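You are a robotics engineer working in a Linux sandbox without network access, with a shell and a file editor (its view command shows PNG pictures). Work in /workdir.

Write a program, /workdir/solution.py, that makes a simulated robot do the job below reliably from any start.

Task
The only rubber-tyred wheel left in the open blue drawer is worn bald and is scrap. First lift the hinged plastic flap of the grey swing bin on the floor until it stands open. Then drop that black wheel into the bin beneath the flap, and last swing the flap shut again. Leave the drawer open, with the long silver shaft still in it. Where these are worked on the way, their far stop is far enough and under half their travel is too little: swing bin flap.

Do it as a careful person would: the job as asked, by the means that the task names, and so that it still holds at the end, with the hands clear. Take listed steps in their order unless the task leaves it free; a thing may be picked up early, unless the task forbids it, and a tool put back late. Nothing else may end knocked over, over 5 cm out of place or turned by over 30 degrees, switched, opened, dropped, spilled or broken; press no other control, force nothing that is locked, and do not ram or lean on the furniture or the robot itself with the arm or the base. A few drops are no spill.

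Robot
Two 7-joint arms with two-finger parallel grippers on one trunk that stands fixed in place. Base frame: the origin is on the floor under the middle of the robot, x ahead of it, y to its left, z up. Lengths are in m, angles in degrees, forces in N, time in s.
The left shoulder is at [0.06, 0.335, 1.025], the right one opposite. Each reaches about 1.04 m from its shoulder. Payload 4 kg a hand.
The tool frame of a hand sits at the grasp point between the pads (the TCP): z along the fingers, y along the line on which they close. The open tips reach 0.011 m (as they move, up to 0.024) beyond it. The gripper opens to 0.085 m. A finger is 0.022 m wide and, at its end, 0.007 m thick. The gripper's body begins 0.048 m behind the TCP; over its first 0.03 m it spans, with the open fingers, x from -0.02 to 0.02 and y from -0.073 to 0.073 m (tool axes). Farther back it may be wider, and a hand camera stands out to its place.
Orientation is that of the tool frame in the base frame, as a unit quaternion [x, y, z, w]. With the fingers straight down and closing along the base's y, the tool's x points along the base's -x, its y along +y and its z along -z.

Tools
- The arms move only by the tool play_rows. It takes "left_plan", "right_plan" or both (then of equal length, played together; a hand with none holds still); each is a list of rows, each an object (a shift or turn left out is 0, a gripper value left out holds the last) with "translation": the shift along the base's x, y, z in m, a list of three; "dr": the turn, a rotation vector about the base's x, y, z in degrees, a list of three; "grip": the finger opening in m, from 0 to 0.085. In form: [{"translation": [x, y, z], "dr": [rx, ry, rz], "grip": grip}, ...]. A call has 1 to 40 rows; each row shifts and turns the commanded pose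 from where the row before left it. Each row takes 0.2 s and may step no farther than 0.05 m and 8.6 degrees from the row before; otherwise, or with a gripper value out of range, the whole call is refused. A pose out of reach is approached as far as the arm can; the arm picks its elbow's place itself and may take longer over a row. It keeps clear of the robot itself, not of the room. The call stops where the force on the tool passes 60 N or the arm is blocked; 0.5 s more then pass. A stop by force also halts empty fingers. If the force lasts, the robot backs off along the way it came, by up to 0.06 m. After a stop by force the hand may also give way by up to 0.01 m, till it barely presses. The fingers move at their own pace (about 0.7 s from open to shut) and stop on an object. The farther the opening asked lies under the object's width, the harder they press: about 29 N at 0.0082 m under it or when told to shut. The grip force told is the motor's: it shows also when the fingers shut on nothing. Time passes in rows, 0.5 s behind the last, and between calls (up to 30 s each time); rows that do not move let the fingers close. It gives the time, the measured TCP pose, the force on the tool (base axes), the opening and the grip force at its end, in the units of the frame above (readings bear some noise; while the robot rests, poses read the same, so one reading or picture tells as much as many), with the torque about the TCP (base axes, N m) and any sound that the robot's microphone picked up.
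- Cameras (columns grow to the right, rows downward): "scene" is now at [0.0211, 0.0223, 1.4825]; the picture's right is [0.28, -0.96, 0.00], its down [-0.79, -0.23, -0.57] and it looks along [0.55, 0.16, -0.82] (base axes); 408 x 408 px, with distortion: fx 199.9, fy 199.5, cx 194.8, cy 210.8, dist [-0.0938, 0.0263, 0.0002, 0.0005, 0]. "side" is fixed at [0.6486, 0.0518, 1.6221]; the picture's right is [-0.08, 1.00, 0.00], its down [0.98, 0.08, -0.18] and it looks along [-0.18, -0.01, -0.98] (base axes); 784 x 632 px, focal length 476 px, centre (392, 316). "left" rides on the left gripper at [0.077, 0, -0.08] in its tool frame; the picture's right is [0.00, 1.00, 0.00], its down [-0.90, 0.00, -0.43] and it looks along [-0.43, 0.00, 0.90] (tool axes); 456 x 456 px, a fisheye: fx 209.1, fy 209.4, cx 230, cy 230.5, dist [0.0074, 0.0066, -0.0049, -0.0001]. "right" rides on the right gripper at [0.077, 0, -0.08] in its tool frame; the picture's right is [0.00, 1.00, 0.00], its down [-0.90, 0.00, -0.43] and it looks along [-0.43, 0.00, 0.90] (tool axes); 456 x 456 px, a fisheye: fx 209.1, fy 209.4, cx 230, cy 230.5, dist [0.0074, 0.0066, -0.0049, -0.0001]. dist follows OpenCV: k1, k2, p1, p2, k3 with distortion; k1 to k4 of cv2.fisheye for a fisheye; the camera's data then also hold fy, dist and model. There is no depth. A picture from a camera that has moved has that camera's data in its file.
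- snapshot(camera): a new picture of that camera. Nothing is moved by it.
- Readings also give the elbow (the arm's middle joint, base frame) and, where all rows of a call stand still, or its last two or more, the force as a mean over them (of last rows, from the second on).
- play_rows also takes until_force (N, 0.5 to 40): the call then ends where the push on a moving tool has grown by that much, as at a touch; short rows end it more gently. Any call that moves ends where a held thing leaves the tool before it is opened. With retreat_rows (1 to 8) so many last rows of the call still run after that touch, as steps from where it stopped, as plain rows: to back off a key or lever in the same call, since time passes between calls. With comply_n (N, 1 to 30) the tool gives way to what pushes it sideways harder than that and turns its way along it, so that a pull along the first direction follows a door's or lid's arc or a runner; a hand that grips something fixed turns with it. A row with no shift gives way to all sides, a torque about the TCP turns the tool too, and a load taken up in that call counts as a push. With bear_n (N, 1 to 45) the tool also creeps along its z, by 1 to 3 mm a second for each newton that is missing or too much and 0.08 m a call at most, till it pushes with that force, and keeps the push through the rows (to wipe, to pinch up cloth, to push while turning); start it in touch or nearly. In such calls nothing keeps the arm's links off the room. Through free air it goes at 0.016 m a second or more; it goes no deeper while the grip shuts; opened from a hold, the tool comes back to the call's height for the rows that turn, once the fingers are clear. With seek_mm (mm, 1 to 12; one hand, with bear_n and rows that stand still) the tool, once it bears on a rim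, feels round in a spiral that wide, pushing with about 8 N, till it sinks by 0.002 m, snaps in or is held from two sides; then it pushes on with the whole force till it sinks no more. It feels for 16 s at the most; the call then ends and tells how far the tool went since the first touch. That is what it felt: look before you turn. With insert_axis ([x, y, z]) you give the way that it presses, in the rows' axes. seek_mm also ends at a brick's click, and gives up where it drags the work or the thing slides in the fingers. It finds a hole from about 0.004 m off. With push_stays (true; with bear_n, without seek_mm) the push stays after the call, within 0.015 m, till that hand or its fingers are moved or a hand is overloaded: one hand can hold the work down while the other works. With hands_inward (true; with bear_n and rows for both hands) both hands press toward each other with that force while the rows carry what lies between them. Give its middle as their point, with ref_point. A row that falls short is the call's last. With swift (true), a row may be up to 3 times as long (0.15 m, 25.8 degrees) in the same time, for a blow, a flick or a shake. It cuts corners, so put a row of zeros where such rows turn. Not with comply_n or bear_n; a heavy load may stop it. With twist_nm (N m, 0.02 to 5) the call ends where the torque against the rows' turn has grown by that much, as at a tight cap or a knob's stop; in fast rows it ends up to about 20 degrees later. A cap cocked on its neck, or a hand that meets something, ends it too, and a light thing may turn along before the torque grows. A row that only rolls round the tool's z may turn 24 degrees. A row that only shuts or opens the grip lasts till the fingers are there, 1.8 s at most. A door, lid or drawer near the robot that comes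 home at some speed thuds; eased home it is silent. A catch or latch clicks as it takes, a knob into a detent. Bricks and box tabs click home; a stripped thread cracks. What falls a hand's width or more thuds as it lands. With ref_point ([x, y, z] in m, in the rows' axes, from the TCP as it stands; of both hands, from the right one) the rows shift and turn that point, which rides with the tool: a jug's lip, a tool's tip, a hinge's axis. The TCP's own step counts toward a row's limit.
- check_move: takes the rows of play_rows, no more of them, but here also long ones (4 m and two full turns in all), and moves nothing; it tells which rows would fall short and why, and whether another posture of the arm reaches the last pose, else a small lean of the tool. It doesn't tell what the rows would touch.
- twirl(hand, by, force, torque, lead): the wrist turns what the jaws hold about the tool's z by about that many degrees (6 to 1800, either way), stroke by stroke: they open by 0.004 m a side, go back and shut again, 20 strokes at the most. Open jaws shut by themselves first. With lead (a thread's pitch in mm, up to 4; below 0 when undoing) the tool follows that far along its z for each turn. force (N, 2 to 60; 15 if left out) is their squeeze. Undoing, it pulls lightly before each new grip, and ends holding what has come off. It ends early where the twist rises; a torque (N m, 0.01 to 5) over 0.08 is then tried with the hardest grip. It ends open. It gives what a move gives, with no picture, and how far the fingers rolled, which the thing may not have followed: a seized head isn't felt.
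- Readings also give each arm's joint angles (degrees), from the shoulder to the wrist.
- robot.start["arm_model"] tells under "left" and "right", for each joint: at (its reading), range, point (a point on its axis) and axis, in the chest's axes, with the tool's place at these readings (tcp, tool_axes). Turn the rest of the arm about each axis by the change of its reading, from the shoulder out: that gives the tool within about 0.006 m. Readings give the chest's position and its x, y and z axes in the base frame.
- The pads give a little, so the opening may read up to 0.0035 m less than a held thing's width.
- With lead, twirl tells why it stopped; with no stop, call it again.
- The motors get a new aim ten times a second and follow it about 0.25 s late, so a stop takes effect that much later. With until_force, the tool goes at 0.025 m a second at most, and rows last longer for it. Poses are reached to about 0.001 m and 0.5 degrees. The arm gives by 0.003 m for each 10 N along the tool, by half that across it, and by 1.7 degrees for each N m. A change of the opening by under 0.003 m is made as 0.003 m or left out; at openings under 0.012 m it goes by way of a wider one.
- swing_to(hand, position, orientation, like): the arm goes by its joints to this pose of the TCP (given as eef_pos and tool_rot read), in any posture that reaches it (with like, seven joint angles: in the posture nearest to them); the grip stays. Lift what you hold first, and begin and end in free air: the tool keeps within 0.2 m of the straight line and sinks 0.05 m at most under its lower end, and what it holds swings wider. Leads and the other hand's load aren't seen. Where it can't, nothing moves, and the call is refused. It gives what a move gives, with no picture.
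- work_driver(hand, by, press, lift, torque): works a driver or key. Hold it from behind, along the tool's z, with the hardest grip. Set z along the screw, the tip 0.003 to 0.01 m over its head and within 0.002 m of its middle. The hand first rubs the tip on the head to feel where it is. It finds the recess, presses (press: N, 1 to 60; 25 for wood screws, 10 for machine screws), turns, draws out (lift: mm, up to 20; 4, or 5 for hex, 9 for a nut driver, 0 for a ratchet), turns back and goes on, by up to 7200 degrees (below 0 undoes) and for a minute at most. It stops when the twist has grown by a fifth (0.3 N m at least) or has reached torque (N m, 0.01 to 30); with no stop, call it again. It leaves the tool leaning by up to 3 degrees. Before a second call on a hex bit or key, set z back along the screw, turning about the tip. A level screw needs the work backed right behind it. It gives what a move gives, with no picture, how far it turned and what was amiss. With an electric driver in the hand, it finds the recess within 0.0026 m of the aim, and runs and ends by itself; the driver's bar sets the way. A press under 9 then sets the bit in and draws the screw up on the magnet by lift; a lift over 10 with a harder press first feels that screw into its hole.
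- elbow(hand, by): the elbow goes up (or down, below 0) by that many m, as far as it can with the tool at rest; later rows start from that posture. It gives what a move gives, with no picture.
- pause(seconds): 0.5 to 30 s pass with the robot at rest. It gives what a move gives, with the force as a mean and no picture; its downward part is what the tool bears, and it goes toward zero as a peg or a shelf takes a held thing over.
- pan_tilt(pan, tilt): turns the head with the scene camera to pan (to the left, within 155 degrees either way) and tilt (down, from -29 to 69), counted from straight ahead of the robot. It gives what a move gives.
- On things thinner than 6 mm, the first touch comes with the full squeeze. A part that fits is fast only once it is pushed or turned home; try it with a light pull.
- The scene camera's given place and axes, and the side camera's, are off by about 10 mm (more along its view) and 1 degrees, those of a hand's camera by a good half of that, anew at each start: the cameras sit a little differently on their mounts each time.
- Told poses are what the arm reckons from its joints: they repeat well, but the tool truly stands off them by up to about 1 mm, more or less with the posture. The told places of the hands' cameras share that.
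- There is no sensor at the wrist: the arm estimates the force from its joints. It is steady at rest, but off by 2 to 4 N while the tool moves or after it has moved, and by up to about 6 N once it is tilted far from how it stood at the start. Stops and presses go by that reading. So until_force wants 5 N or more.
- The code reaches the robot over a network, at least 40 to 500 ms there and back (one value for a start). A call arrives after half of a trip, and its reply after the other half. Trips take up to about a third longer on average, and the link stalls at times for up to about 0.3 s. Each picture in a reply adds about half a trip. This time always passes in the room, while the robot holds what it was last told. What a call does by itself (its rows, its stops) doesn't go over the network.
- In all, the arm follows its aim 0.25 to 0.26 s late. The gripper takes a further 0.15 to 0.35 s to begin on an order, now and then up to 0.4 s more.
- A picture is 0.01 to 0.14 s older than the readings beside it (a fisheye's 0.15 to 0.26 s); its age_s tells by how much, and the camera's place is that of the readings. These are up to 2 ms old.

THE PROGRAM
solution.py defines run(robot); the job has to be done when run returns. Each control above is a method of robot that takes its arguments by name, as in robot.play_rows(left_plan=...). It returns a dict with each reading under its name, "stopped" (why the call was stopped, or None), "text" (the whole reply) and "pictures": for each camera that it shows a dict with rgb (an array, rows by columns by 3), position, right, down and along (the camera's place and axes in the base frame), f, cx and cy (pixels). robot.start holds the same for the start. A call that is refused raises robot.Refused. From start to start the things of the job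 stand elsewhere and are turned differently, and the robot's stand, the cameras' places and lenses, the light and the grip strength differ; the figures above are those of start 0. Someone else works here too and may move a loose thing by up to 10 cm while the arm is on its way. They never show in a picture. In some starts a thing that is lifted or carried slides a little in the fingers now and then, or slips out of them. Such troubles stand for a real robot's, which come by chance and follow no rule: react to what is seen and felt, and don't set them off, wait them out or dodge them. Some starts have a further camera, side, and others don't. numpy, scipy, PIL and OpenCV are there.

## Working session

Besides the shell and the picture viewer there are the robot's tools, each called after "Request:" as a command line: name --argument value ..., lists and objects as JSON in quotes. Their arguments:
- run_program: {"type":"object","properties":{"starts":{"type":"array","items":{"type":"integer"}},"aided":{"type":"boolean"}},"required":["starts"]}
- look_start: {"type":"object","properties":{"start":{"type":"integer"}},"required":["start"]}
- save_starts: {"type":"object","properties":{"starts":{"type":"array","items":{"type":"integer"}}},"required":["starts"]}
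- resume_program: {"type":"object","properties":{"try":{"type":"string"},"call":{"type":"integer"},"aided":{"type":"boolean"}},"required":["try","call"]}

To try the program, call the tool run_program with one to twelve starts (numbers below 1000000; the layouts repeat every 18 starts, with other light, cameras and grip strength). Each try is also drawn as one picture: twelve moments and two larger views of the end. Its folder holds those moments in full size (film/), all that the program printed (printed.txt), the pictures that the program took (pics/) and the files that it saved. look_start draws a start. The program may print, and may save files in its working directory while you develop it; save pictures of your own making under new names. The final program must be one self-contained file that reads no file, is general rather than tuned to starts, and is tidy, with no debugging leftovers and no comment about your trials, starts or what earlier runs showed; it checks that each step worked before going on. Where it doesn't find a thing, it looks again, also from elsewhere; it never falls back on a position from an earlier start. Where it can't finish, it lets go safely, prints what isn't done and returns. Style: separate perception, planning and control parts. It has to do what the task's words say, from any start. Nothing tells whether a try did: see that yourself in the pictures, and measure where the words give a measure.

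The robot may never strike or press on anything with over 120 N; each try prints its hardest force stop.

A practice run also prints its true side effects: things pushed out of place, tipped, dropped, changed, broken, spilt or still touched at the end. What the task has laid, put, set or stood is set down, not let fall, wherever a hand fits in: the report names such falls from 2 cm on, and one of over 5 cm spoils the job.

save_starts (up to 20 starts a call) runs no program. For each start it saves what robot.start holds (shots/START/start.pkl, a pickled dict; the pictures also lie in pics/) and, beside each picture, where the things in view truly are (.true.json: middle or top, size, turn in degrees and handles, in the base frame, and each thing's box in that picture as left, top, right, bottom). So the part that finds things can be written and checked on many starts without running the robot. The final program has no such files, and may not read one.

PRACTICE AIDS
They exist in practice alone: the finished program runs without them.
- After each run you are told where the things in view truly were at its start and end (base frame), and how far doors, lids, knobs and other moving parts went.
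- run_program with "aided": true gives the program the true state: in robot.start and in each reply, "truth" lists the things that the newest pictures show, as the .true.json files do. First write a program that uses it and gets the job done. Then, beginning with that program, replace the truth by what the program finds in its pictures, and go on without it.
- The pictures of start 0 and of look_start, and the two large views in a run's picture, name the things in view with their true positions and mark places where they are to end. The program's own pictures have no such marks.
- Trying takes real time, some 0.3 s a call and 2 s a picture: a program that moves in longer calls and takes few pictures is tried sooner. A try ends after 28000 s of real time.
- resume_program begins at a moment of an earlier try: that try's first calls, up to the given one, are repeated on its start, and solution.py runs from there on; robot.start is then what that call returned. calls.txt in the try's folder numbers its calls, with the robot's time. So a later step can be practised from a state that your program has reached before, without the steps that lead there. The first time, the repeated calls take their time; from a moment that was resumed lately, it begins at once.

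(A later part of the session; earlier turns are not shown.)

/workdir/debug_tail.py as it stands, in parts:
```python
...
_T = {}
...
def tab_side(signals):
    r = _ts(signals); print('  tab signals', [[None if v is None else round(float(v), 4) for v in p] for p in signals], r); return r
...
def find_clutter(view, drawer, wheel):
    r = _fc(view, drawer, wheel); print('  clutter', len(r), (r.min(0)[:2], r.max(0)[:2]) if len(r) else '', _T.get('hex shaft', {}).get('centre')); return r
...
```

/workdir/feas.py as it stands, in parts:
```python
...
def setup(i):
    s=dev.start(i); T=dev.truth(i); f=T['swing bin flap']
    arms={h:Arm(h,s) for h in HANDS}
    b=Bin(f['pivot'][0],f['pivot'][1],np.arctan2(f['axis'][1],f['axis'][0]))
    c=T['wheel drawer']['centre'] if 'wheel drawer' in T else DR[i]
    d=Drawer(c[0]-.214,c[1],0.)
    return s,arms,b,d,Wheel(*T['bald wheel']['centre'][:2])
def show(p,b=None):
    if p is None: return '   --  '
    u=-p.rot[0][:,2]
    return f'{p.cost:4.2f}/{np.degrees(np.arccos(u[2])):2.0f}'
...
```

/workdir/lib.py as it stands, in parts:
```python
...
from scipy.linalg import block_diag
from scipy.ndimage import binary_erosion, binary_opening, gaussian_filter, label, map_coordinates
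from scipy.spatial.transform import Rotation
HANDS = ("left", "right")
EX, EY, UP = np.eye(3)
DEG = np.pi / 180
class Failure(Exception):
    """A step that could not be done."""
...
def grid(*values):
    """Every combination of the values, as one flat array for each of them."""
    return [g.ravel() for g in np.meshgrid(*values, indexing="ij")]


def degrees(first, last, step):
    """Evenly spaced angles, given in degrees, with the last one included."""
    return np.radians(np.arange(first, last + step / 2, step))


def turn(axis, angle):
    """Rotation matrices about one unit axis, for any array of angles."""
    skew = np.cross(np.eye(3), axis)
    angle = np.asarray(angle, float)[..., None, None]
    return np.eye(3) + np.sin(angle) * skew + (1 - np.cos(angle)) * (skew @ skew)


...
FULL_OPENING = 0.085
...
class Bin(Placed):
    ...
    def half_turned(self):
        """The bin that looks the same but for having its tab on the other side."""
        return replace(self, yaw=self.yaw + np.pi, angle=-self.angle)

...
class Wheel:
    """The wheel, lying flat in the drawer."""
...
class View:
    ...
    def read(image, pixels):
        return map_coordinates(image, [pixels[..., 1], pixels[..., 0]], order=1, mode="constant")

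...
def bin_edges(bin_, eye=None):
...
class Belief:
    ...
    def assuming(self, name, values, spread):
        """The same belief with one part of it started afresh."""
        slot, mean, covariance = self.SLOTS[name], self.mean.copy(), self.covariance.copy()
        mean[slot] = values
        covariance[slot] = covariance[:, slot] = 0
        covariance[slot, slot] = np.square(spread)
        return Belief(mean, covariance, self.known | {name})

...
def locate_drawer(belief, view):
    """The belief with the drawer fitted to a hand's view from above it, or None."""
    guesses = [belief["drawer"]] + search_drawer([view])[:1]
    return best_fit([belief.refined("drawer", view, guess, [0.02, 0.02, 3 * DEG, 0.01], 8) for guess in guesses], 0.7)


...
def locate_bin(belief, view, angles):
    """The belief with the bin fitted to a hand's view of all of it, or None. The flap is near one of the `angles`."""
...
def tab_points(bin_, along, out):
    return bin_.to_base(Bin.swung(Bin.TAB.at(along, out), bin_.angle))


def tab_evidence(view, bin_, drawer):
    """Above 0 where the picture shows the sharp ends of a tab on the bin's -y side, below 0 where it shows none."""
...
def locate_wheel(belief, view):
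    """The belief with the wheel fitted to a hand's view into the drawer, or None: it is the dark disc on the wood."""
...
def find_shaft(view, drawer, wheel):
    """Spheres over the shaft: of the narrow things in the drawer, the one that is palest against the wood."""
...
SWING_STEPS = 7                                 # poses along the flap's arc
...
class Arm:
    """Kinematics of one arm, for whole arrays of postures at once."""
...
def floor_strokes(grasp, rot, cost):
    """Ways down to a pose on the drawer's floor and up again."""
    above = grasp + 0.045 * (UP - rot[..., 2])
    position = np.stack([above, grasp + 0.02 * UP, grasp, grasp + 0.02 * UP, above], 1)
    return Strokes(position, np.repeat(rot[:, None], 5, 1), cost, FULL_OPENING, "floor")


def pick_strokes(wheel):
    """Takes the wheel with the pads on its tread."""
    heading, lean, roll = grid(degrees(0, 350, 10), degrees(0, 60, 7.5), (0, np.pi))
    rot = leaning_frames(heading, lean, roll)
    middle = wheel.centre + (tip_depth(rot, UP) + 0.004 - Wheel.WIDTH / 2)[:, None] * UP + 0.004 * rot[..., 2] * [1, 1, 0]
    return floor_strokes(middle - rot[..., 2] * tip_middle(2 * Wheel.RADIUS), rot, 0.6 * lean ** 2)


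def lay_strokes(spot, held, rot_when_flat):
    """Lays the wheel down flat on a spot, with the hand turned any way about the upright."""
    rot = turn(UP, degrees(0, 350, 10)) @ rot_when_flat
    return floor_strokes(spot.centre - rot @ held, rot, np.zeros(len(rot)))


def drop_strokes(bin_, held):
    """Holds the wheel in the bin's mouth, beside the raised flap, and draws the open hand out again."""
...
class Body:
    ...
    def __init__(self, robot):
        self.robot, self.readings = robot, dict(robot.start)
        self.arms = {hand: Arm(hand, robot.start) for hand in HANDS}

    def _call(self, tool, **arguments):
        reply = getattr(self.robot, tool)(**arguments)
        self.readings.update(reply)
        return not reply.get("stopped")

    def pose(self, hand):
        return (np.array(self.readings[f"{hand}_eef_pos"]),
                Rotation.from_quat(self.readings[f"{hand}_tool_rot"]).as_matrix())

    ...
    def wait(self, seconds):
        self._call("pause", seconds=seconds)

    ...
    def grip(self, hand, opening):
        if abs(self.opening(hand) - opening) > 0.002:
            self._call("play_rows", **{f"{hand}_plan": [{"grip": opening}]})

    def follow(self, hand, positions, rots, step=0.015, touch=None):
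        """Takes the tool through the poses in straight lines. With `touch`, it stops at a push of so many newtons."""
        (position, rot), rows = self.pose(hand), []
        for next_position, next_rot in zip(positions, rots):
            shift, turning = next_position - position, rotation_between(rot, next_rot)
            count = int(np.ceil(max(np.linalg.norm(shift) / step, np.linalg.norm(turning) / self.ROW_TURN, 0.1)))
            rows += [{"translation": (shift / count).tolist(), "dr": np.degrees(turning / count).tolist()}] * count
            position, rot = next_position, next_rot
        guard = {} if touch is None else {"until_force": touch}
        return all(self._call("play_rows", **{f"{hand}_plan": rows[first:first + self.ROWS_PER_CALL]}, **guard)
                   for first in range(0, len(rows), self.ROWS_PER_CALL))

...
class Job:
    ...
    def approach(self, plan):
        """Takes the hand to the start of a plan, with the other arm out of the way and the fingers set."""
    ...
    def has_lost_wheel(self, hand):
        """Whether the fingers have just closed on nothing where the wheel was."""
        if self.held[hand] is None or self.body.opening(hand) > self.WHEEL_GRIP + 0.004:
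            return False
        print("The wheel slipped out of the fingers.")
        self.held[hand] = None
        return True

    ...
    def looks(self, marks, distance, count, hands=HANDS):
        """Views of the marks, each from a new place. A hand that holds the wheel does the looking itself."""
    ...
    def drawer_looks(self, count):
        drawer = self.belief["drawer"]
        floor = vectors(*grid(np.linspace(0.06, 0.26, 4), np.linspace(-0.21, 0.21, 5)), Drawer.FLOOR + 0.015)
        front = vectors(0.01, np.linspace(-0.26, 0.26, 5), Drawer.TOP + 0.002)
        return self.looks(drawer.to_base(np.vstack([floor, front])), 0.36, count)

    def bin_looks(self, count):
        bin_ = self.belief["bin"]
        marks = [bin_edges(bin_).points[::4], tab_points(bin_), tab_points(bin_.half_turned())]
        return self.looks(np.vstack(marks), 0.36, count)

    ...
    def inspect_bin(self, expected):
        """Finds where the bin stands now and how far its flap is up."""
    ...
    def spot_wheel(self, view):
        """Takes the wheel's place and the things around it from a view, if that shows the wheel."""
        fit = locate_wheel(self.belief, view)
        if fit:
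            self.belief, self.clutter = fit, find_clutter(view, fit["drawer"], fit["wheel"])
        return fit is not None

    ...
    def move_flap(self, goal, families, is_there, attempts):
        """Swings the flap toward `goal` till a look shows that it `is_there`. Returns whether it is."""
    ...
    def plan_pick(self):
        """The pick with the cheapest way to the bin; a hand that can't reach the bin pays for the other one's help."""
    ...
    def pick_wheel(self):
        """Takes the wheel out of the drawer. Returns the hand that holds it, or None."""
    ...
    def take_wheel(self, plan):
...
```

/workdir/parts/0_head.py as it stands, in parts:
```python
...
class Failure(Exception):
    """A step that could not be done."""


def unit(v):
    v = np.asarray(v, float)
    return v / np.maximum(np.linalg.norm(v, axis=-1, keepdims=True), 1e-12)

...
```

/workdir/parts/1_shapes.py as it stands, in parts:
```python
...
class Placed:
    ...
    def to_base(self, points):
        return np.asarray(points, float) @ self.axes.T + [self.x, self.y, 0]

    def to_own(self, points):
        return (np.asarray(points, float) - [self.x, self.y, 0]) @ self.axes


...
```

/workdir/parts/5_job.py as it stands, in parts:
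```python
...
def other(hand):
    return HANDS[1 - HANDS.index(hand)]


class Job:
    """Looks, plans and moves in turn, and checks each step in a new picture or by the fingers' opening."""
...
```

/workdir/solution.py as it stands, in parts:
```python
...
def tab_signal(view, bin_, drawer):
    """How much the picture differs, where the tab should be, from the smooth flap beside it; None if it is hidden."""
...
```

```bash
cd /workdir && cat parts/5_job.py; cat debug_tail.py; cat build.sh dbuild.sh
```

```text
# ======================================================================================================================
# The job
# ======================================================================================================================

def other(hand):
    return HANDS[1 - HANDS.index(hand)]


class Job:
    """Looks, plans and moves in turn, and checks each step in a new picture or by the fingers' opening."""
    WIDE_OPEN, OPEN_ENOUGH, SHUT = 59 * DEG, 54 * DEG, 1.5 * DEG
    TAB_GRIP, WHEEL_GRIP = 0.067, 0.055
    FLAP_ANGLES = degrees(0, 60, 10)

    def __init__(self, robot):
        self.body, self.belief = Body(robot), Belief.blank()
        self.clutter = NO_SPHERES
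        self.held = dict.fromkeys(HANDS)            # where a hand holds the wheel's centre, in its tool frame
        self.rot_when_flat = None                   # the tool's axes when it took the wheel
        self.samples = {}                           # one view of each hand's camera, to plan looks with
        self.rng = np.random.default_rng(0)

    # Moving --------------------------------------------------------------------------------------------------------

    def scene(self, hand, other_rests=True):
        arm = self.body.arms[other(hand)]
        posture = arm.resting_posture() if other_rests else self.body.posture(arm.hand)
        other_arm = np.column_stack(arm.spheres(posture, hand_spheres(FULL_OPENING)[FINGER_SPHERES::2]))
        return Scene(self.belief["drawer"], self.belief["bin"], self.clutter, other_arm)

    def plan(self, hand, strokes):
        return best_plan(self.body.arms[hand], self.scene(hand), strokes, self.body.posture(hand))

    def travel(self, hand, goal):
        """Takes the arm to a posture through free air. Ends early, with False, where it loses the wheel."""
        spheres = hand_spheres(self.body.opening(hand), self.held[hand])
        for margin in (0.05, 0.04, 0.03, 0.02):
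            if abs(self.body.posture(hand) - goal).max() < 1 * DEG:
                return True
            route = Route(self.body.arms[hand], self.scene(hand, False), spheres, self.body.posture(hand), goal, margin)
            path = route.find(self.rng)
            arrived = path is not None and self.body.swing(hand, path)
            if self.has_lost_wheel(hand):
                return False
            if arrived:
                return True
        raise Failure(f"the {hand} arm finds no free way")

    def rest(self, hand):
        self.travel(hand, self.body.arms[hand].resting_posture())

    def approach(self, plan):
        """Takes the hand to the start of a plan, with the other arm out of the way and the fingers set."""
        hand, opening = plan.hand, plan.strokes.opening
        self.rest(other(hand))
        if self.held[hand] is not None:
            return self.travel(hand, plan.posture)
        self.body.grip(hand, min(opening, self.body.opening(hand)))
        self.travel(hand, plan.posture)
        self.body.grip(hand, opening)
        return True

    def has_lost_wheel(self, hand):
        """Whether the fingers have just closed on nothing where the wheel was."""
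        if self.held[hand] is None or self.body.opening(hand) > self.WHEEL_GRIP + 0.004:
            return False
        print("The wheel slipped out of the fingers.")
        self.held[hand] = None
        return True

    # Looking -------------------------------------------------------------------------------------------------------

    def view(self, camera, picture=None):
        """A view from a camera. A hand's camera is calibrated by the first picture that shows its open fingers well."""
        picture = self.body.picture(camera) if picture is None else picture
        if camera not in HANDS:
            return View(camera, picture)
        tool, opening = self.body.pose(camera), self.body.opening(camera)
        spheres = hand_spheres(opening, self.held[camera])
        if camera not in self.belief.known and opening > FULL_OPENING - 0.001:
            calibrated = self.belief.calibrated(View(camera, picture, self.belief.mount(camera), tool))
            self.belief = best_fit([calibrated], 0.65) or self.belief
        view = View(camera, picture, self.belief.mount(camera), tool, spheres)
        self.samples.setdefault(camera, view)
        return view

    def overviews(self, first):
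        """Sets of views of the room: the `first`, then ever new ones from the head and from the raised hands."""
        yield first
        for pan, hand in ((0, "left"), (40, "left"), (-40, "right")):
            self.rest(hand)
            self.rest(other(hand))
            self.body.turn_head(pan, 55)
            views = [self.view("scene")]
            self.travel(hand, self.body.arms[hand].resting_posture() * [abs(pan) / 100, 1, 1, 1, 1, 1, 1])
            yield views + [self.view(hand)]

    def looks(self, marks, distance, count, hands=HANDS):
        """Views of the marks, each from a new place. A hand that holds the wheel does the looking itself."""
        eyes = []
        for _ in range(count):
            free = [hand for hand in HANDS if self.held[hand] is not None] or hands
            plan = cheapest(self.plan(hand, look_strokes(self.samples[hand], self.scene(hand), marks, distance, eyes,
                                                         self.held[hand])) for hand in free)
            if plan is None:
                return
            self.approach(plan)
            view = self.view(plan.hand)
            eyes.append(view.position)
            yield view

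    def drawer_looks(self, count):
        drawer = self.belief["drawer"]
        floor = vectors(*grid(np.linspace(0.06, 0.26, 4), np.linspace(-0.21, 0.21, 5)), Drawer.FLOOR + 0.015)
        front = vectors(0.01, np.linspace(-0.26, 0.26, 5), Drawer.TOP + 0.002)
        return self.looks(drawer.to_base(np.vstack([floor, front])), 0.36, count)

    def bin_looks(self, count):
        bin_ = self.belief["bin"]
        marks = [bin_edges(bin_).points[::4], tab_points(bin_), tab_points(bin_.half_turned())]
        return self.looks(np.vstack(marks), 0.36, count)

    def find_drawer(self, first_views):
        for views in self.overviews(first_views):
            for guess in search_drawer(views)[:1]:
                self.belief = self.belief.assuming("drawer", astuple(guess), 0.03)
                for view in self.drawer_looks(2):
                    if fit := locate_drawer(self.belief, view):
                        self.belief = fit
                        return
        raise Failure("the open drawer is not to be seen")

    def find_bin(self, first_views):
        """Finds the shut bin, and then the side of its flap that has the tab."""
        for views in self.overviews(first_views):
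            for guess in search_bin([view.without(self.belief["drawer"]) for view in views], apart=0.15)[:2]:
                self.belief = self.belief.assuming("bin", astuple(guess), 0.03)
                signals = []
                for view in self.bin_looks(4):
                    if fit := locate_bin(self.belief, view, [0.0]):
                        self.belief, bin_ = fit, fit["bin"]
                        signals.append([tab_signal(view, side, fit["drawer"]) for side in (bin_, bin_.half_turned())])
                        if (side := tab_side(signals)) is not None:
                            self.belief = fit.assuming("bin", astuple((bin_, bin_.half_turned())[side]), 0.002)
                            return
        raise Failure("the bin and the tab of its flap are not to be seen")

    def inspect_bin(self, expected):
        """Finds where the bin stands now and how far its flap is up."""
        self.belief = self.belief.assuming("bin", astuple(replace(self.belief["bin"], angle=expected)), 0.01)
        for view in self.bin_looks(4):
            if fit := locate_bin(self.belief, view, [expected, *self.FLAP_ANGLES]):
                self.belief = fit
                return
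        raise Failure("the bin is not to be seen any more")

    def spot_wheel(self, view):
        """Takes the wheel's place and the things around it from a view, if that shows the wheel."""
        fit = locate_wheel(self.belief, view)
        if fit:
            self.belief, self.clutter = fit, find_clutter(view, fit["drawer"], fit["wheel"])
        return fit is not None

    def find_wheel(self):
        for view in self.drawer_looks(3):
            self.belief = locate_drawer(self.belief, view) or self.belief
            if self.spot_wheel(view):
                return
        raise Failure("the wheel is not to be seen in the drawer")

    def settle_on_bin(self, plan, blind):
        """From the start of a plan: the plan put right by a close look, or None if the bin is not where it was."""
        before, fit = self.belief["bin"], follow_bin(self.belief, self.view(plan.hand))
        if fit is None:
            return plan if blind else None
        self.belief = fit
        return plan.carried(before, fit["bin"]) if fit["bin"].is_near(before, 0.01) else None

    # The flap ------------------------------------------------------------------------------------------------------

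    def plan_swing(self, goal, families):
        """The cheapest stroke to the goal or, where the drawer leaves no room for one, to a stage on the way."""
        bin_, best = self.belief["bin"], None
        way = goal - bin_.angle
        for share, surcharge in ((1, 0), (0.7, 1.5), (0.5, 2), (0.4, 2.5), (0.25, 3.5)):
            for family in families:
                if (best is None or best.cost > surcharge + 1.2) and (share == 1 or share * abs(way) > 10 * DEG):
                    strokes = family(bin_, bin_.angle + share * way)
                    strokes.cost = strokes.cost + surcharge
                    best = cheapest([best] + [self.plan(hand, strokes) for hand in HANDS])
        return best

    def swing_flap(self, plan):
        """Runs a stroke from its first pose. Returns whether the fingers got hold of the flap and went all the way."""
        body, hand, pinch = self.body, plan.hand, plan.strokes.opening > 0
        reached = body.follow(hand, plan.position[:3], plan.rot[:3], 0.005, touch=9)
        if reached and pinch:
            body.grip(hand, self.TAB_GRIP)
            reached = body.opening(hand) > self.TAB_GRIP + 0.003
        done = reached and body.follow(hand, plan.position[3:-2], plan.rot[3:-2], 0.005, touch=14)
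        body.grip(hand, plan.strokes.opening)
        if not (done and body.follow(hand, plan.position[-2:], plan.rot[-2:], 0.008)):
            body.back_off(hand)
        return done

    def move_flap(self, goal, families, is_there, attempts):
        """Swings the flap toward `goal` till a look shows that it `is_there`. Returns whether it is."""
        blind = False
        for _ in range(attempts):
            before = self.belief["bin"]
            plan = None if is_there(before.angle) else self.plan_swing(goal, families)
            if plan is None:
                break
            self.approach(plan)
            plan = self.settle_on_bin(plan, blind)
            swung = plan is not None and self.swing_flap(plan)
            self.inspect_bin(np.clip(plan.strokes.flap[-1], 0, Bin.TRAVEL) if swung else before.angle)
            blind = plan is None and self.belief["bin"].is_near(before)
        return is_there(self.belief["bin"].angle)

    def open_flap(self):
        families = (pinch_strokes, hook_strokes, lip_strokes)
        self.move_flap(Bin.TRAVEL + 2 * DEG, families, lambda angle: angle > self.WIDE_OPEN, 6)
        if self.belief["bin"].angle < self.OPEN_ENOUGH:
            raise Failure("the flap does not stand open")

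    def shut_flap(self):
        if not self.move_flap(-2.5 * DEG, (push_strokes,), lambda angle: angle < self.SHUT, 6):
            raise Failure("the flap does not shut")

    # The wheel -----------------------------------------------------------------------------------------------------

    def plan_pick(self):
        """The pick with the cheapest way to the bin; a hand that can't reach the bin pays for the other one's help."""
        wheel, plans = self.belief["wheel"], []
        for hand in HANDS:
            if pick := self.plan(hand, pick_strokes(wheel)):
                drop = self.plan(hand, drop_strokes(self.belief["bin"], (wheel.centre - pick.position[2]) @ pick.rot[2]))
                plans.append(replace(pick, cost=pick.cost + min(drop.cost if drop else np.inf, self.RELAY_COST)))
        if not plans:
            raise Failure("no hand can reach the wheel")
        return cheapest(plans)

    RELAY_COST = 4.0

    def pick_wheel(self):
        """Takes the wheel out of the drawer. Returns the hand that holds it, or None."""
        self.find_wheel()
        for _ in range(3):
            before, plan = self.belief["wheel"], self.plan_pick()
            self.approach(plan)
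            if not self.spot_wheel(self.view(plan.hand)):
                return None
            shift = self.belief["wheel"].centre - before.centre
            if np.linalg.norm(shift) < 0.006:
                return self.take_wheel(replace(plan, position=plan.position + shift))
        return None

    def take_wheel(self, plan):
        body, hand = self.body, plan.hand
        if body.follow(hand, plan.position[:3], plan.rot[:3], 0.005, touch=8):
            body.grip(hand, self.WHEEL_GRIP)
            if abs(body.opening(hand) - 2 * Wheel.RADIUS) < 0.006:
                self.held[hand] = (self.belief["wheel"].centre - plan.position[2]) @ plan.rot[2]
                self.rot_when_flat = plan.rot[2]
            else:
                body.grip(hand, FULL_OPENING)
        body.follow(hand, plan.position[3:], plan.rot[3:], 0.01)
        self.has_lost_wheel(hand)
        return None if self.held[hand] is None else hand

    def lay_wheel(self, hand):
        """Sets the wheel down on a free spot in the drawer; if it can, on one where the other hand can take it."""
        spots = [Wheel(*self.belief["drawer"].to_base([x, y, 0])[:2])
                 for x, y in product((0.13, 0.18), np.linspace(-0.17, 0.17, 6))]
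        plans = []
        for spot in spots:
            if sphere_distance(spot.centre, self.clutter) > Wheel.RADIUS + 0.015:
                if plan := self.plan(hand, lay_strokes(spot, self.held[hand], self.rot_when_flat)):
                    onward = self.plan(other(hand), pick_strokes(spot))
                    plans.append(replace(plan, cost=plan.cost + (onward.cost if onward else 20)))
        plan = cheapest(plans)
        if plan is None:
            raise Failure("there is no spot to set the wheel down on")
        if self.approach(plan):
            self.body.follow(hand, plan.position[:3], plan.rot[:3], 0.005, touch=7)
            self.held[hand] = None
            self.body.grip(hand, FULL_OPENING)
            self.body.follow(hand, plan.position[3:], plan.rot[3:], 0.01)

    def drop_wheel(self, hand):
        """Lets the wheel fall into the bin. Returns whether it did; if not, the hand is empty all the same."""
        body, blind = self.body, False
        for _ in range(3):
            before = self.belief["bin"]
            plan = self.plan(hand, drop_strokes(before, self.held[hand]))
            if plan is None or plan.cost > self.RELAY_COST + 1 or before.angle < self.OPEN_ENOUGH:
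                break
            if not self.approach(plan):
                return False
            plan = self.settle_on_bin(plan, blind)
            if plan is not None:
                lowered = body.follow(hand, plan.position, plan.rot, 0.01, touch=8)
                if lowered and not self.has_lost_wheel(hand):
                    self.held[hand] = None
                    body.grip(hand, FULL_OPENING)
                    body.wait(1.0)
                self.has_lost_wheel(hand)
                body.follow(hand, plan.position[:1], plan.rot[:1], 0.015)
                if self.held[hand] is None:
                    return True
            self.inspect_bin(before.angle)
            if self.held[hand] is None:
                return False
            blind = plan is None and self.belief["bin"].is_near(before)
        self.lay_wheel(hand)
        return False

    def bin_wheel(self):
        for _ in range(8):
            hand = self.pick_wheel()
            if hand is not None and self.drop_wheel(hand):
                self.inspect_bin(self.belief["bin"].angle)
                return
            if self.belief["bin"].angle < self.OPEN_ENOUGH:
                self.open_flap()
        raise Failure("the wheel does not get into the bin")

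    # Beginning and end ---------------------------------------------------------------------------------------------

    def get_bearings(self):
        pictures = self.body.readings["pictures"]
        views = [self.view(camera, pictures.get(camera)) for camera in ("scene",) + HANDS]
        self.find_drawer(views)
        self.find_bin(views)

    def clear_hands(self):
        """Sets down what a hand still holds, and takes both arms away."""
        for hand in sorted(HANDS, key=lambda hand: self.held[hand] is None):
            if self.held[hand] is not None:
                self.lay_wheel(hand)
            self.rest(hand)


def run(robot):
    job = Job(robot)
    steps = [("find the drawer and the bin", job.get_bearings), ("lift the flap open", job.open_flap),
             ("drop the wheel into the bin", job.bin_wheel), ("swing the flap shut", job.shut_flap)]
    for done, (name, step) in enumerate(steps):
        try:
            step()
            print(f"Done: {name}.")
        except (Failure, robot.Refused) as reason:
            print(f"Stopped, as {reason}. Not done: {'; '.join(name for name, _ in steps[done:])}.")
            break
    try:
        job.clear_hands()
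    except (Failure, robot.Refused) as reason:
        print(f"The arms stay where they are, as {reason}.")


# ---- debugging (not part of the final program)
import pickle as _pk, time as _time, traceback as _tb
np.set_printoptions(precision=3, suppress=True, linewidth=200)
_LOG = []
_T = {}
def _fmt(x):
    if x is None: return 'None'
    if isinstance(x, Bin): return f'Bin({x.x:.4f},{x.y:.4f},{np.degrees(x.yaw):.1f},a={np.degrees(x.angle):.1f})'
    if isinstance(x, Drawer): return f'Drawer({x.x:.4f},{x.y:.4f},{np.degrees(x.yaw):.1f},{x.pulled_out:.3f})'
    if isinstance(x, Wheel): return f'Wheel{np.array(astuple(x))}'
    if isinstance(x, Plan): return f'Plan({x.hand},{x.strokes.touches},op={x.strokes.opening},cost={x.cost:.2f},p={x.position[0]},lean={np.degrees(np.arccos(-x.rot[0][2,2])):.0f},q={np.degrees(x.posture).round()},goal={None if x.strokes.flap is None else np.degrees(x.strokes.flap[-1]).round()})'
    return str(x)
def _err(b, name):
    try:
        if name == 'bin' and 'swing bin flap' in _T:
            f = _T['swing bin flap']; x = b['bin']; dy = (np.degrees(x.yaw - np.arctan2(f['axis'][1], f['axis'][0])) + 180) % 360 - 180
            return f" ERR {(x.x-f['pivot'][0])*1000:.1f} {(x.y-f['pivot'][1])*1000:.1f} yaw {dy:.1f} true angle {f['now']}"
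        if name == 'wheel' and 'bald wheel' in _T:
            return f" ERR {(b['wheel'].centre-_T['bald wheel']['centre'])*1000}"
    except Exception as e: return str(e)
    return ''
def _note_truth(reply):
    t = reply.get('truth')
    if t:
        t = t['things'] if isinstance(t, dict) else t
        _T.update({x['name']: x for x in t})
def _wrap_fn(name, thing):
    f = globals()[name]
    def g(belief, view, *a):
        t = _time.process_time(); r = f(belief, view, *a)
        _LOG[-1].setdefault('calls', []).append((name, belief.mean, belief.covariance, belief.known, a))
        print(f'  {name}[{len(_LOG)-1}]', 'None' if r is None else f'{_fmt(r[thing])} {r.met}/{r.seen}{_err(r, thing)}', f'{_time.process_time()-t:.1f}s')
        return r
    globals()[name] = g
for _n, _t in (('locate_drawer', 'drawer'), ('locate_bin', 'bin'), ('follow_bin', 'bin'), ('locate_wheel', 'wheel')): _wrap_fn(_n, _t)
_ts = tab_side
def tab_side(signals):
    r = _ts(signals); print('  tab signals', [[None if v is None else round(float(v), 4) for v in p] for p in signals], r); return r
_fc = find_clutter
def find_clutter(view, drawer, wheel):
    r = _fc(view, drawer, wheel); print('  clutter', len(r), (r.min(0)[:2], r.max(0)[:2]) if len(r) else '', _T.get('hex shaft', {}).get('centre')); return r
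_view = Job.view
def _v(self, camera, picture=None):
    if picture is None:
        self.body.wait(0.5); reply = self.body.robot.snapshot(camera=camera); _note_truth(reply); picture = reply['pictures'][camera]
    else: _note_truth(self.body.robot.start)
    v = _view(self, camera, picture)
    _LOG.append(dict(name=camera, picture=picture, mount=v.mount, tool=v.tool, opening=self.body.opening(camera) if camera in HANDS else None, held=self.held.get(camera), truth=dict(_T)))
    return v
Job.view = _v
_ap = Job.approach
def _a(self, plan):
    print(f"t={self.body.readings['t']} cpu={_time.process_time():.0f} approach", _fmt(plan)); r = _ap(self, plan)
    p, R = self.body.pose(plan.hand); e = np.linalg.norm(p - plan.position[0]); dq = np.degrees(abs(self.body.posture(plan.hand) - plan.posture).max())
    if e > .004 or dq > 3: print(f'  OFF by {e:.4f} m, {dq:.1f} deg')
    return r
Job.approach = _a
_c = Body._call
def _call(self, tool, **k):
    try: r = _c(self, tool, **k)
    except self.robot.Refused as e:
        print('  REFUSED', tool, e); raise
    o = self.readings; txt = o['text']
    if tool == 'play_rows':
        h = 'left' if 'left_plan' in k else 'right'
        print(f"    rows {h} n={len(k[h+'_plan'])} {k[h+'_plan'][0].get('grip','')} open={o[h+'_opening']} F={o[h+'_wrist_force']} p={o[h+'_eef_pos']}")
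    if not r: print('  STOPPED', tool, o['stopped'])
    for line in txt.split('\n'):
        if any(w in line.lower() for w in ('reach', 'sound', 'heard', 'thud', 'click')): print('    TEXT', tool, line[:300])
    return r
Body._call = _call
_sw = Body.swing
def _swing(self, hand, path):
    if len(path) > 2: print('    path', hand, len(path), 'len', round(float(np.degrees(sum(abs(b - a).max() for a, b in zip(path, path[1:]))))))
    return _sw(self, hand, path)
Body.swing = _swing
_run = run
def run(robot):
    try: _run(robot)
    except Exception: _tb.print_exc(); print(_tb.format_exc())
    finally: _pk.dump(_LOG, open('log.pkl', 'wb'))
#!/bin/sh
cd /workdir; cat parts/[0-9]_*.py > ${1:-solution.py}
#!/bin/sh
cd /workdir; ./build.sh lib.py; cat lib.py debug_tail.py > solution.py; python -c "import solution"
```

```bash
cd /workdir && cat feas.py; cat logs.py; grep -n "def tab_points" -A6 solution.py; ls; ls runs | tail -30
```

```text
import time, dev, pickle
from lib import *
np.set_printoptions(precision=2,suppress=True,linewidth=180)
DR={1:(.805,-.145),4:(.855,-.095),9:(.855,-.095),13:(.855,-.095),14:(.805,-.095),15:(.855,-.095)}
def setup(i):
    s=dev.start(i); T=dev.truth(i); f=T['swing bin flap']
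    arms={h:Arm(h,s) for h in HANDS}
    b=Bin(f['pivot'][0],f['pivot'][1],np.arctan2(f['axis'][1],f['axis'][0]))
    c=T['wheel drawer']['centre'] if 'wheel drawer' in T else DR[i]
    d=Drawer(c[0]-.214,c[1],0.)
    return s,arms,b,d,Wheel(*T['bald wheel']['centre'][:2])
def show(p,b=None):
    if p is None: return '   --  '
    u=-p.rot[0][:,2]
    return f'{p.cost:4.2f}/{np.degrees(np.arccos(u[2])):2.0f}'
def P(arms,h,d,b,st):
    a=arms[h]; return best_plan(a,Scene(d,b,NO_SPHERES,NO_SPHERES),st,a.resting_posture())
import pickle, glob, re, numpy as np, importlib, sys
import lib
from lib import *
class U(pickle.Unpickler):
    def find_class(self, module, name):
        if name in ('Bin','Drawer','Wheel'): return getattr(lib, name)
        return super().find_class(module, name)
def load(run):
    return U(open(f'/workdir/runs/{run}/log.pkl','rb')).load()
def runs(pattern='*'):
    return sorted([p.split('/')[-2] for p in glob.glob(f'/workdir/runs/{pattern}/log.pkl')])
def view_of(e):
    if e['name'] not in HANDS: return View(e['name'], e['picture'])
    return View(e['name'], e['picture'], e['mount'], e['tool'], hand_spheres(e['opening'], e['held']))
def true_bin(e):
    f = e['truth'].get('swing bin flap')
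    if f is None: return None
    return Bin(f['pivot'][0], f['pivot'][1], np.arctan2(f['axis'][1], f['axis'][0]), -np.radians(f['now']))
def belief_of(call):
    return Belief(call[1], call[2], call[3])
681:def tab_points(bin_):
682-    return bin_.to_base(Bin.swung(Bin.TAB.root + 0.01 * Bin.TAB.out + np.linspace(-0.03, 0.03, 5)[:, None] * EX, bin_.angle))
683-
684-
685-def tab_signal(view, bin_, drawer):
686-    """How much the picture differs, where the tab should be, from the smooth flap beside it; None if it is hidden."""
687-    middle, hinge_axis = tab_points(bin_)[2], bin_.axes[:, 0]
build.sh
clut.py
dbg.py
dbg16.py
dbuild.sh
debug_tail.py
dev.py
drw.py
drwfit.py
feas.py
feas2.py
fing0.py
fing1.py
fol.py
fol2.py
inb.py
lib.py
logs.py
my
parts
percep1.py
percep2.py
pics
runs
shapefit.py
shots
solution.py
start0
tabdata.pkl
tabs.py
tabs2.py
tabs3.py
util.txt
whl.py
whl2.py
002_start0
003_start0
004_start0
005_start7
006_start0
007_start1
007_start2
007_start3
007_start4
007_start5
007_start6
008_start10
008_start11
008_start12
008_start7
008_start8
008_start9
009_start13
009_start14
009_start15
009_start16
009_start17
```

```bash
cd /workdir && python - <<'EOF'
import re
p='parts/5_job.py'; s=open(p).read()
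def rep(a,b,cnt=1):
    global s
    assert s.count(a)==cnt,(a,s.count(a))
    s=s.replace(a,b)
rep('''    WIDE_OPEN, OPEN_ENOUGH, SHUT = 59 * DEG, 54 * DEG, 1.5 * DEG
    TAB_GRIP, WHEEL_GRIP = 0.067, 0.055
    FLAP_ANGLES = degrees(0, 60, 10)
''','''    WIDE_OPEN, OPEN_ENOUGH, SHUT = 56.5 * DEG, 53 * DEG, 1.5 * DEG
    TAB_GRIP, WHEEL_GRIP = 0.067, 0.055
    FLAP_ANGLES = degrees(0, 60, 10)
    RELAY_COST = 4.0                                # of setting the wheel down again for the other hand to take
''')
rep('''    RELAY_COST = 4.0

''','')
rep('''        bin_ = self.belief["bin"]
        marks = [bin_edges(bin_).points[::4], tab_points(bin_), tab_points(bin_.half_turned())]
        return self.looks(np.vstack(marks), 0.36, count)
''','''        bin_ = self.belief["bin"]
        tabs = [tab_points(side, np.linspace(-0.045, 0.045, 5), 0.01) for side in (bin_, bin_.half_turned())]
        return self.looks(np.vstack([bin_edges(bin_).points[::4], *tabs]), 0.36, count)
''')
rep('''                signals = []
                for view in self.bin_looks(4):
                    if fit := locate_bin(self.belief, view, [0.0]):
                        self.belief, bin_ = fit, fit["bin"]
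                        signals.append([tab_signal(view, side, fit["drawer"]) for side in (bin_, bin_.half_turned())])
                        if (side := tab_side(signals)) is not None:
                            self.belief = fit.assuming("bin", astuple((bin_, bin_.half_turned())[side]), 0.002)
                            return
        raise Failure("the bin and the tab of its flap are not to be seen")
''','''                if lead := self.weigh_tab_sides():
                    bin_ = self.belief["bin"] if lead > 0 else self.belief["bin"].half_turned()
                    self.belief = self.belief.assuming("bin", astuple(bin_), 0.002)
                    return
        raise Failure("the bin and the tab of its flap are not to be seen")

    def weigh_tab_sides(self):
        """Looks at the shut bin. Above 0 if its tab is where it is believed to be, below 0 if not, 0 if it's unseen."""
        lead = 0.0
        for view in self.bin_looks(4):
            if fit := locate_bin(self.belief, view, [0.0]):
                self.belief, bin_, drawer = fit, fit["bin"], fit["drawer"]
                lead += tab_evidence(view, bin_, drawer) - tab_evidence(view, bin_.half_turned(), drawer)
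                if abs(lead) > 1.5:
                    break
        return lead
''')
rep('''    def spot_wheel(self, view):
        """Takes the wheel's place and the things around it from a view, if that shows the wheel."""
        fit = locate_wheel(self.belief, view)
        if fit:
            self.belief, self.clutter = fit, find_clutter(view, fit["drawer"], fit["wheel"])
        return fit is not None

    def find_wheel(self):
        for view in self.drawer_looks(3):
            self.belief = locate_drawer(self.belief, view) or self.belief
            if self.spot_wheel(view):
                return
        raise Failure("the wheel is not to be seen in the drawer")
''','''    def find_wheel(self):
        """Finds the wheel and the shaft in the drawer. Returns whether the wheel is there."""
        for view in self.drawer_looks(3):
            self.belief = locate_drawer(self.belief, view) or self.belief
            if fit := locate_wheel(self.belief, view):
                self.belief, self.shaft = fit, find_shaft(view, fit["drawer"], fit["wheel"])
                return True
        return False
''')
s=s.replace('self.clutter','self.shaft')
rep('''        done = reached and body.follow(hand, plan.position[3:-2], plan.rot[3:-2], 0.005, touch=14)
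''','''        eased = np.r_[[0.005] * (SWING_STEPS - 2), 0.0012]
        done = reached and body.follow(hand, plan.position[3:-2], plan.rot[3:-2], eased, touch=14)
''')
rep('self.move_flap(-2.5 * DEG,','self.move_flap(-2.2 * DEG,')
rep('''        """Takes the wheel out of the drawer. Returns the hand that holds it, or None."""
        self.find_wheel()
        for _ in range(3):
            before, plan = self.belief["wheel"], self.plan_pick()
            self.approach(plan)
            if not self.spot_wheel(self.view(plan.hand)):
                return None
            shift = self.belief["wheel"].centre - before.centre
            if np.linalg.norm(shift) < 0.006:
                return self.take_wheel(replace(plan, position=plan.position + shift))
        return None
''','''        """Takes the wheel out of the drawer, if a close look still finds it there. Returns the hand, or None."""
        before, plan = self.belief["wheel"], self.plan_pick()
        self.approach(plan)
        fit = locate_wheel(self.belief, self.view(plan.hand))
        if fit is None or np.linalg.norm(fit["wheel"].centre - before.centre) > 0.006:
            return None
        self.belief = fit
        return self.take_wheel(replace(plan, position=plan.position + fit["wheel"].centre - before.centre))
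''')
rep('''            if plan is not None:
                lowered = body.follow(hand, plan.position, plan.rot, 0.01, touch=8)
                if lowered and not self.has_lost_wheel(hand):
                    self.held[hand] = None
                    body.grip(hand, FULL_OPENING)
                    body.wait(1.0)
                self.has_lost_wheel(hand)
                body.follow(hand, plan.position[:1], plan.rot[:1], 0.015)
                if self.held[hand] is None:
                    return True
            self.inspect_bin(before.angle)
''','''            if plan is not None and self.release_wheel(plan):
                return True
            self.inspect_bin(before.angle)
''')
rep('''        body, blind = self.body, False
        for _ in range(3):
            before = self.belief["bin"]
            plan = self.plan(hand, drop_strokes''','''        blind = False
        for _ in range(3):
            before = self.belief["bin"]
            plan = self.plan(hand, drop_strokes''')
rep('''    def drop_wheel(self, hand):
''','''    def release_wheel(self, plan):
        """Lowers the wheel into the bin's mouth and lets go. Returns whether it was heard to land."""
        body, hand, thuds = self.body, plan.hand, self.body.thuds
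        lowered = body.follow(hand, plan.position, plan.rot, 0.01, touch=8)
        if not self.has_lost_wheel(hand) and lowered:
            self.held[hand] = None
            body.grip(hand, FULL_OPENING)
        body.wait(1.0)
        body.follow(hand, plan.position[:1], plan.rot[:1], 0.015)
        return self.held[hand] is None and body.thuds > thuds

    def drop_wheel(self, hand):
''')
rep('''        for _ in range(8):
            hand = self.pick_wheel()
            if hand is not None and self.drop_wheel(hand):
''','''        for _ in range(10):
            if not self.find_wheel():
                raise Failure("the wheel is not to be seen in the drawer")
            hand = self.pick_wheel()
            if hand is not None and self.drop_wheel(hand):
''')
open(p,'w').write(s)

p='parts/4_control.py'; s=open(p).read()
rep('''        self.arms = {hand: Arm(hand, robot.start) for hand in HANDS}
''','''        self.arms = {hand: Arm(hand, robot.start) for hand in HANDS}
        self.thuds = 0                              # how many the microphone has picked up so far
''')
rep('''        self.readings.update(reply)
''','''        self.readings.update(reply)
        self.thuds += "thud" in reply["text"]
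''')
rep('''        """Takes the tool through the poses in straight lines. With `touch`, it stops at a push of so many newtons."""
        (position, rot), rows = self.pose(hand), []
        for next_position, next_rot in zip(positions, rots):
''','''        """Takes the tool through the poses in straight lines, by rows of `step` (one value, or one for each pose).

        With `touch`, it stops at a push of so many newtons.
        """
        (position, rot), rows = self.pose(hand), []
        for next_position, next_rot, length in zip(positions, rots, np.broadcast_to(step, len(positions))):
''')
rep('np.linalg.norm(shift) / step,','np.linalg.norm(shift) / length,')
open(p,'w').write(s)

p='parts/3_planning.py'; s=open(p).read()
rep('''    """Lays the wheel down flat on a spot, with the hand turned any way about the upright."""
    rot = turn(UP, degrees(0, 350, 10)) @ rot_when_flat
    return floor_strokes(spot.centre - rot @ held, rot, np.zeros(len(rot)))
''','''    """Lays the wheel down on a spot, flat or a little tilted, with the hand turned any way about the upright."""
    heading, tilt = grid(degrees(0, 350, 10), degrees(-20, 20, 10))
    rot = turn(UP, heading) @ rot_when_flat @ turn(EY, tilt)
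    raised = (Wheel.RADIUS - Wheel.SHOULDER) * abs(np.sin(tilt))
    return floor_strokes(spot.centre + raised[:, None] * UP - rot @ held, rot, 4 * tilt ** 2)
''')
s=s.replace('clutter','shaft')
open(p,'w').write(s)
p='parts/0_head.py'; s=open(p).read()
rep('binary_opening, ','')
open(p,'w').write(s)
EOF
./build.sh lib.py; grep -rn -i "thud" runs/009_start17/printed.txt | head; grep -n "shaft" parts/3_planning.py; cat feas2.py
```

```text
55:    TEXT play_rows heard: thud
65:    TEXT play_rows heard: thud
93:    """What an arm has to keep clear of. `shaft` and `other_arm` are spheres (x, y, z, radius)."""
96:    shaft: np.ndarray
103:        close[low] = sphere_distance(points[low], self.shaft)
from feas import *
import sys
for i in (list(map(int,sys.argv[1:])) or range(18)):
    s,arms,b,d,w=setup(i); t=time.time(); bo=replace(b,angle=61*DEG)
    out=f'{i:2d}'
    for h in HANDS:
        P=lambda sc,f:best_plan(h,arms[h],sc,[f])
        out+=f' | {h[0]} pinch '+show(P(Scene(d,b),pinch_strokes(b,63*DEG)))+' hook '+show(P(Scene(d,b),hook_strokes(b,63*DEG)))+' press '+show(P(Scene(d,b),push_strokes(b,63*DEG)))+' shut '+show(P(Scene(d,bo),push_strokes(bo,-2*DEG)))+' pick '+show(P(Scene(d,bo),pick_strokes(w)))+' drop '+show(P(Scene(d,bo),drop_strokes(bo)))
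    print(out,f'{time.time()-t:.0f}s',flush=True)
```

```bash
cd /workdir && python - <<'EOF'
def rep(a,b,cnt=1):
    global s
    assert s.count(a)==cnt,(a,s.count(a))
    s=s.replace(a,b)
p='parts/0_head.py'; s=open(p).read()
rep('''    """A step that could not be done."""
''','''    """A step that could not be done."""


class Doubt(Exception):
    """A step that may or may not have worked, and that can't be tried again."""
''')
open(p,'w').write(s)
p='parts/5_job.py'; s=open(p).read()
rep('''            if not self.find_wheel():
                raise Failure("the wheel is not to be seen in the drawer")
''','''            if not self.find_wheel():
                if self.rot_when_flat is None:
                    raise Failure("the wheel is not to be seen in the drawer")
                raise Doubt("the wheel has left the fingers, and is neither known to be in the bin nor in the drawer")
''')
rep('''            print(f"Done: {name}.")
''','''            print(f"Done: {name}.")
        except Doubt as reason:
            print(f"Perhaps not done: {name}, as {reason}.")
''')
open(p,'w').write(s)

p='debug_tail.py'; s=open(p).read()
a=s.index('_ts = tab_side'); b=s.index('_view = Job.view')
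s=s[:a]+'''_te = tab_evidence
def tab_evidence(view, bin_, drawer):
    r = _te(view, bin_, drawer); print('  tab evidence', round(float(r), 2)); return r
_fc = find_shaft
def find_shaft(view, drawer, wheel):
    r = _fc(view, drawer, wheel); print('  shaft', len(r), (r.min(0)[:2], r.max(0)[:2]) if len(r) else '', _T.get('hex shaft', {}).get('centre')); return r
'''+s[b:]
rep('''_LOG = []
''','''_LOG = []
import builtins as _bi
_V = []
def print(*a, **k):
    line = ' '.join(str(x) for x in a); _V.append(line)
    if not line.startswith((' ', 't=')) or line.strip().startswith(('STOPPED', 'REFUSED', 'OFF')) or (' None ' in line and 'locate' in line): _bi.print(line[:200])
''')
rep('''    finally: _pk.dump(_LOG, open('log.pkl', 'wb'))''','''    finally:
        _pk.dump(_LOG, open('log.pkl', 'wb')); open('verbose.txt', 'w').write('\\n'.join(_V) + '\\n')''')
rep("_tb.print_exc(); print(_tb.format_exc())","_bi.print(_tb.format_exc())")
open(p,'w').write(s)
EOF
./dbuild.sh
cat > relay.py <<'EOF'
from feas import *
import sys
class FakeRobot:
    Refused=RuntimeError
    def __init__(s,st): s.start=st
rng=np.random.default_rng(1)
for i in map(int,sys.argv[1:]):
    s,arms,b,d,w=setup(i)
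    job=Job(FakeRobot(s)); 
    job.belief=job.belief.assuming('bin',astuple(replace(b,angle=60*DEG)),.001).assuming('drawer',astuple(d),.001)
    for k in range(3):
        ww=w
        if k:
            while True:
                a=rng.uniform(0,6.28); ww=Wheel(w.x+.09*np.cos(a),w.y+.09*np.sin(a)); o=d.to_own(ww.centre)
                if 0.07<o[0]<0.3 and abs(o[1])<0.2: break
        job.belief=job.belief.assuming('wheel',astuple(ww),.001); t=time.time()
        try: pick=job.plan_pick()
        except Failure as e: print(i,k,d.to_own(ww.centre),e); continue
        held=(ww.centre-pick.position[2])@pick.rot[2]; hand=pick.hand
        drop=job.plan(hand,drop_strokes(job.belief['bin'],held))
        out=f'{i} {k} {d.to_own(ww.centre)} pick {hand} {show(pick)} drop {show(drop)}'
        if drop is None or drop.cost>5:
            best=[]
            for x,y in product((0.13,0.18),np.linspace(-.17,.17,6)):
                spot=Wheel(*d.to_base([x,y,0])[:2])
                lay=job.plan(hand,lay_strokes(spot,held,pick.rot[2]))
                if lay:
                    on=job.plan(other(hand),pick_strokes(spot))
                    if on: best.append((lay.cost+on.cost,x,round(y,2),show(lay),show(on)))
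            out+=f' relay {len(best)} {min(best) if best else None}'
        print(out,f'{time.time()-t:.0f}s',flush=True)
EOF
python relay.py $(seq 0 17)
```

```text
0 0 [ 0.19 -0.03  0.7 ] pick left 0.96/45 drop 0.34/15 3s
0 1 [ 0.1  -0.04  0.7 ] pick right 4.27/ 0 drop    --   relay 11 (np.float64(0.5448542406275868), 0.13, np.float64(0.1), '0.26/10', '0.28/15') 6s
0 2 [ 0.27 -0.06  0.7 ] pick left 4.90/60 drop 0.34/ 0 3s
1 0 [ 0.15 -0.06  0.7 ] pick left 0.88/38 drop 0.24/ 0 3s
1 1 [0.21 0.01 0.7 ] pick left 0.84/38 drop 0.24/ 0 3s
1 2 [ 0.24 -0.09  0.7 ] pick left 3.64/52 drop 0.24/ 0 3s
2 0 [ 0.17 -0.17  0.7 ] pick right 0.72/ 8 drop 0.61/15 2s
2 1 [ 0.14 -0.08  0.7 ] pick right 0.69/ 8 drop 0.61/15 3s
2 2 [ 0.1  -0.13  0.7 ] pick right 0.79/ 8 drop 0.61/15 2s
3 0 [ 0.19 -0.06  0.7 ] pick right 0.56/23 drop 0.36/30 3s
3 1 [ 0.23 -0.14  0.7 ] pick right 0.62/30 drop 0.36/30 1s
3 2 [ 0.11 -0.01  0.7 ] pick right 0.69/ 8 drop 0.36/30 2s
4 0 [ 0.18 -0.09  0.7 ] pick left 1.54/52 drop 0.54/30 2s
4 1 [ 0.1  -0.12  0.7 ] pick right 4.47/ 0 drop    --   relay 9 (np.float64(1.225330891376066), 0.13, np.float64(0.1), '0.69/20', '0.53/23') 3s
4 2 [ 0.27 -0.08  0.7 ] pick right 5.53/45 drop    --   relay 10 (np.float64(0.7494129868838539), 0.18, np.float64(0.1), '0.43/35', '0.32/30') 2s
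5 0 [ 0.2  -0.02  0.7 ] pick left 0.87/45 drop 0.26/ 0 3s
5 1 [ 0.2  -0.11  0.7 ] pick left 1.44/52 drop 0.26/ 0 3s
5 2 [ 0.11 -0.04  0.7 ] pick right 4.15/ 0 drop    --   relay 11 (np.float64(0.5264624573735), 0.13, np.float64(0.1), '0.26/10', '0.26/15') 6s
6 0 [ 0.08 -0.05  0.7 ] pick right 1.19/ 8 drop 0.85/30 3s
6 1 [ 0.1  -0.13  0.7 ] pick right 0.99/ 0 drop 0.85/30 1s
6 2 [0.14 0.02 0.7 ] pick left 0.58/23 drop 0.34/30 4s
7 0 [ 0.13 -0.16  0.7 ] pick right 0.38/ 8 drop 0.29/15 4s
7 1 [ 0.16 -0.08  0.7 ] pick right 0.37/ 8 drop 0.29/15 4s
7 2 [ 0.13 -0.07  0.7 ] pick right 0.38/ 0 drop 0.29/15 4s
8 0 [ 0.13 -0.18  0.7 ] pick right 0.71/ 8 drop 0.60/45 1s
8 1 [ 0.11 -0.09  0.7 ] pick right 0.78/ 0 drop 0.63/55 1s
8 2 [ 0.22 -0.19  0.7 ] pick right 1.12/38 drop 0.59/45 1s
9 0 [ 0.09 -0.1   0.7 ] pick right 4.75/ 0 drop 4.25/45 1s
9 1 [ 0.18 -0.12  0.7 ] pick left 1.93/52 drop 0.31/ 0 3s
9 2 [ 0.08 -0.19  0.7 ] no hand can reach the wheel
10 0 [ 0.18 -0.11  0.7 ] pick right 0.76/15 drop 0.64/15 3s
10 1 [ 0.1  -0.13  0.7 ] pick right 0.88/ 8 drop 0.64/15 2s
10 2 [ 0.17 -0.02  0.7 ] pick left 0.79/30 drop 0.46/15 4s
11 0 [ 0.19 -0.16  0.7 ] pick right 0.75/15 drop 0.60/45 1s
11 1 [ 0.24 -0.08  0.7 ] pick right 0.88/23 drop 0.60/45 1s
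11 2 [ 0.28 -0.18  0.7 ] pick right 2.58/45 drop 0.60/45 1s
12 0 [ 0.14 -0.04  0.7 ] pick left 1.12/30 drop 0.30/ 0 3s
12 1 [0.21 0.02 0.7 ] pick left 0.81/38 drop 0.30/ 0 3s
12 2 [ 0.08 -0.1   0.7 ] pick right 1.98/ 8 drop 1.68/45 1s
13 0 [ 0.1  -0.09  0.7 ] pick right 2.71/ 0 drop 1.82/55 0s
13 1 [ 0.12 -0.18  0.7 ] pick right 2.56/15 drop 1.65/55 1s
13 2 [ 0.18 -0.13  0.7 ] pick right 1.85/23 drop 1.65/55 2s
14 0 [ 0.17 -0.03  0.7 ] pick left 0.68/30 drop 0.25/30 4s
14 1 [ 0.26 -0.01  0.7 ] pick left 1.01/52 drop 0.25/30 3s
14 2 [ 0.08 -0.05  0.7 ] pick right 1.10/ 8 drop 0.75/55 2s
15 0 [ 0.19 -0.04  0.7 ] pick right 1.11/30 drop 0.83/45 2s
15 1 [ 0.11 -0.02  0.7 ] pick right 1.43/ 8 drop 0.83/45 1s
15 2 [ 0.28 -0.    0.7 ] pick right 2.41/45 drop 0.83/45 1s
16 0 [ 0.18 -0.15  0.7 ] pick left 1.29/52 drop 0.45/30 2s
16 1 [ 0.1 -0.2  0.7] pick right 6.25/15 drop    --   relay 12 (np.float64(0.6132061924282368), 0.13, np.float64(0.1), '0.36/15', '0.25/15') 6s
16 2 [ 0.17 -0.06  0.7 ] pick left 0.95/38 drop 0.45/30 2s
17 0 [ 0.11 -0.13  0.7 ] pick right 4.14/ 0 drop    --   relay 9 (np.float64(0.7179506059451907), 0.18, np.float64(0.03), '0.22/10', '0.50/38') 6s
17 1 [ 0.17 -0.05  0.7 ] pick left 1.16/52 drop 0.32/ 0 3s
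17 2 [ 0.15 -0.04  0.7 ] pick left 1.56/45 drop 0.32/ 0 3s
```

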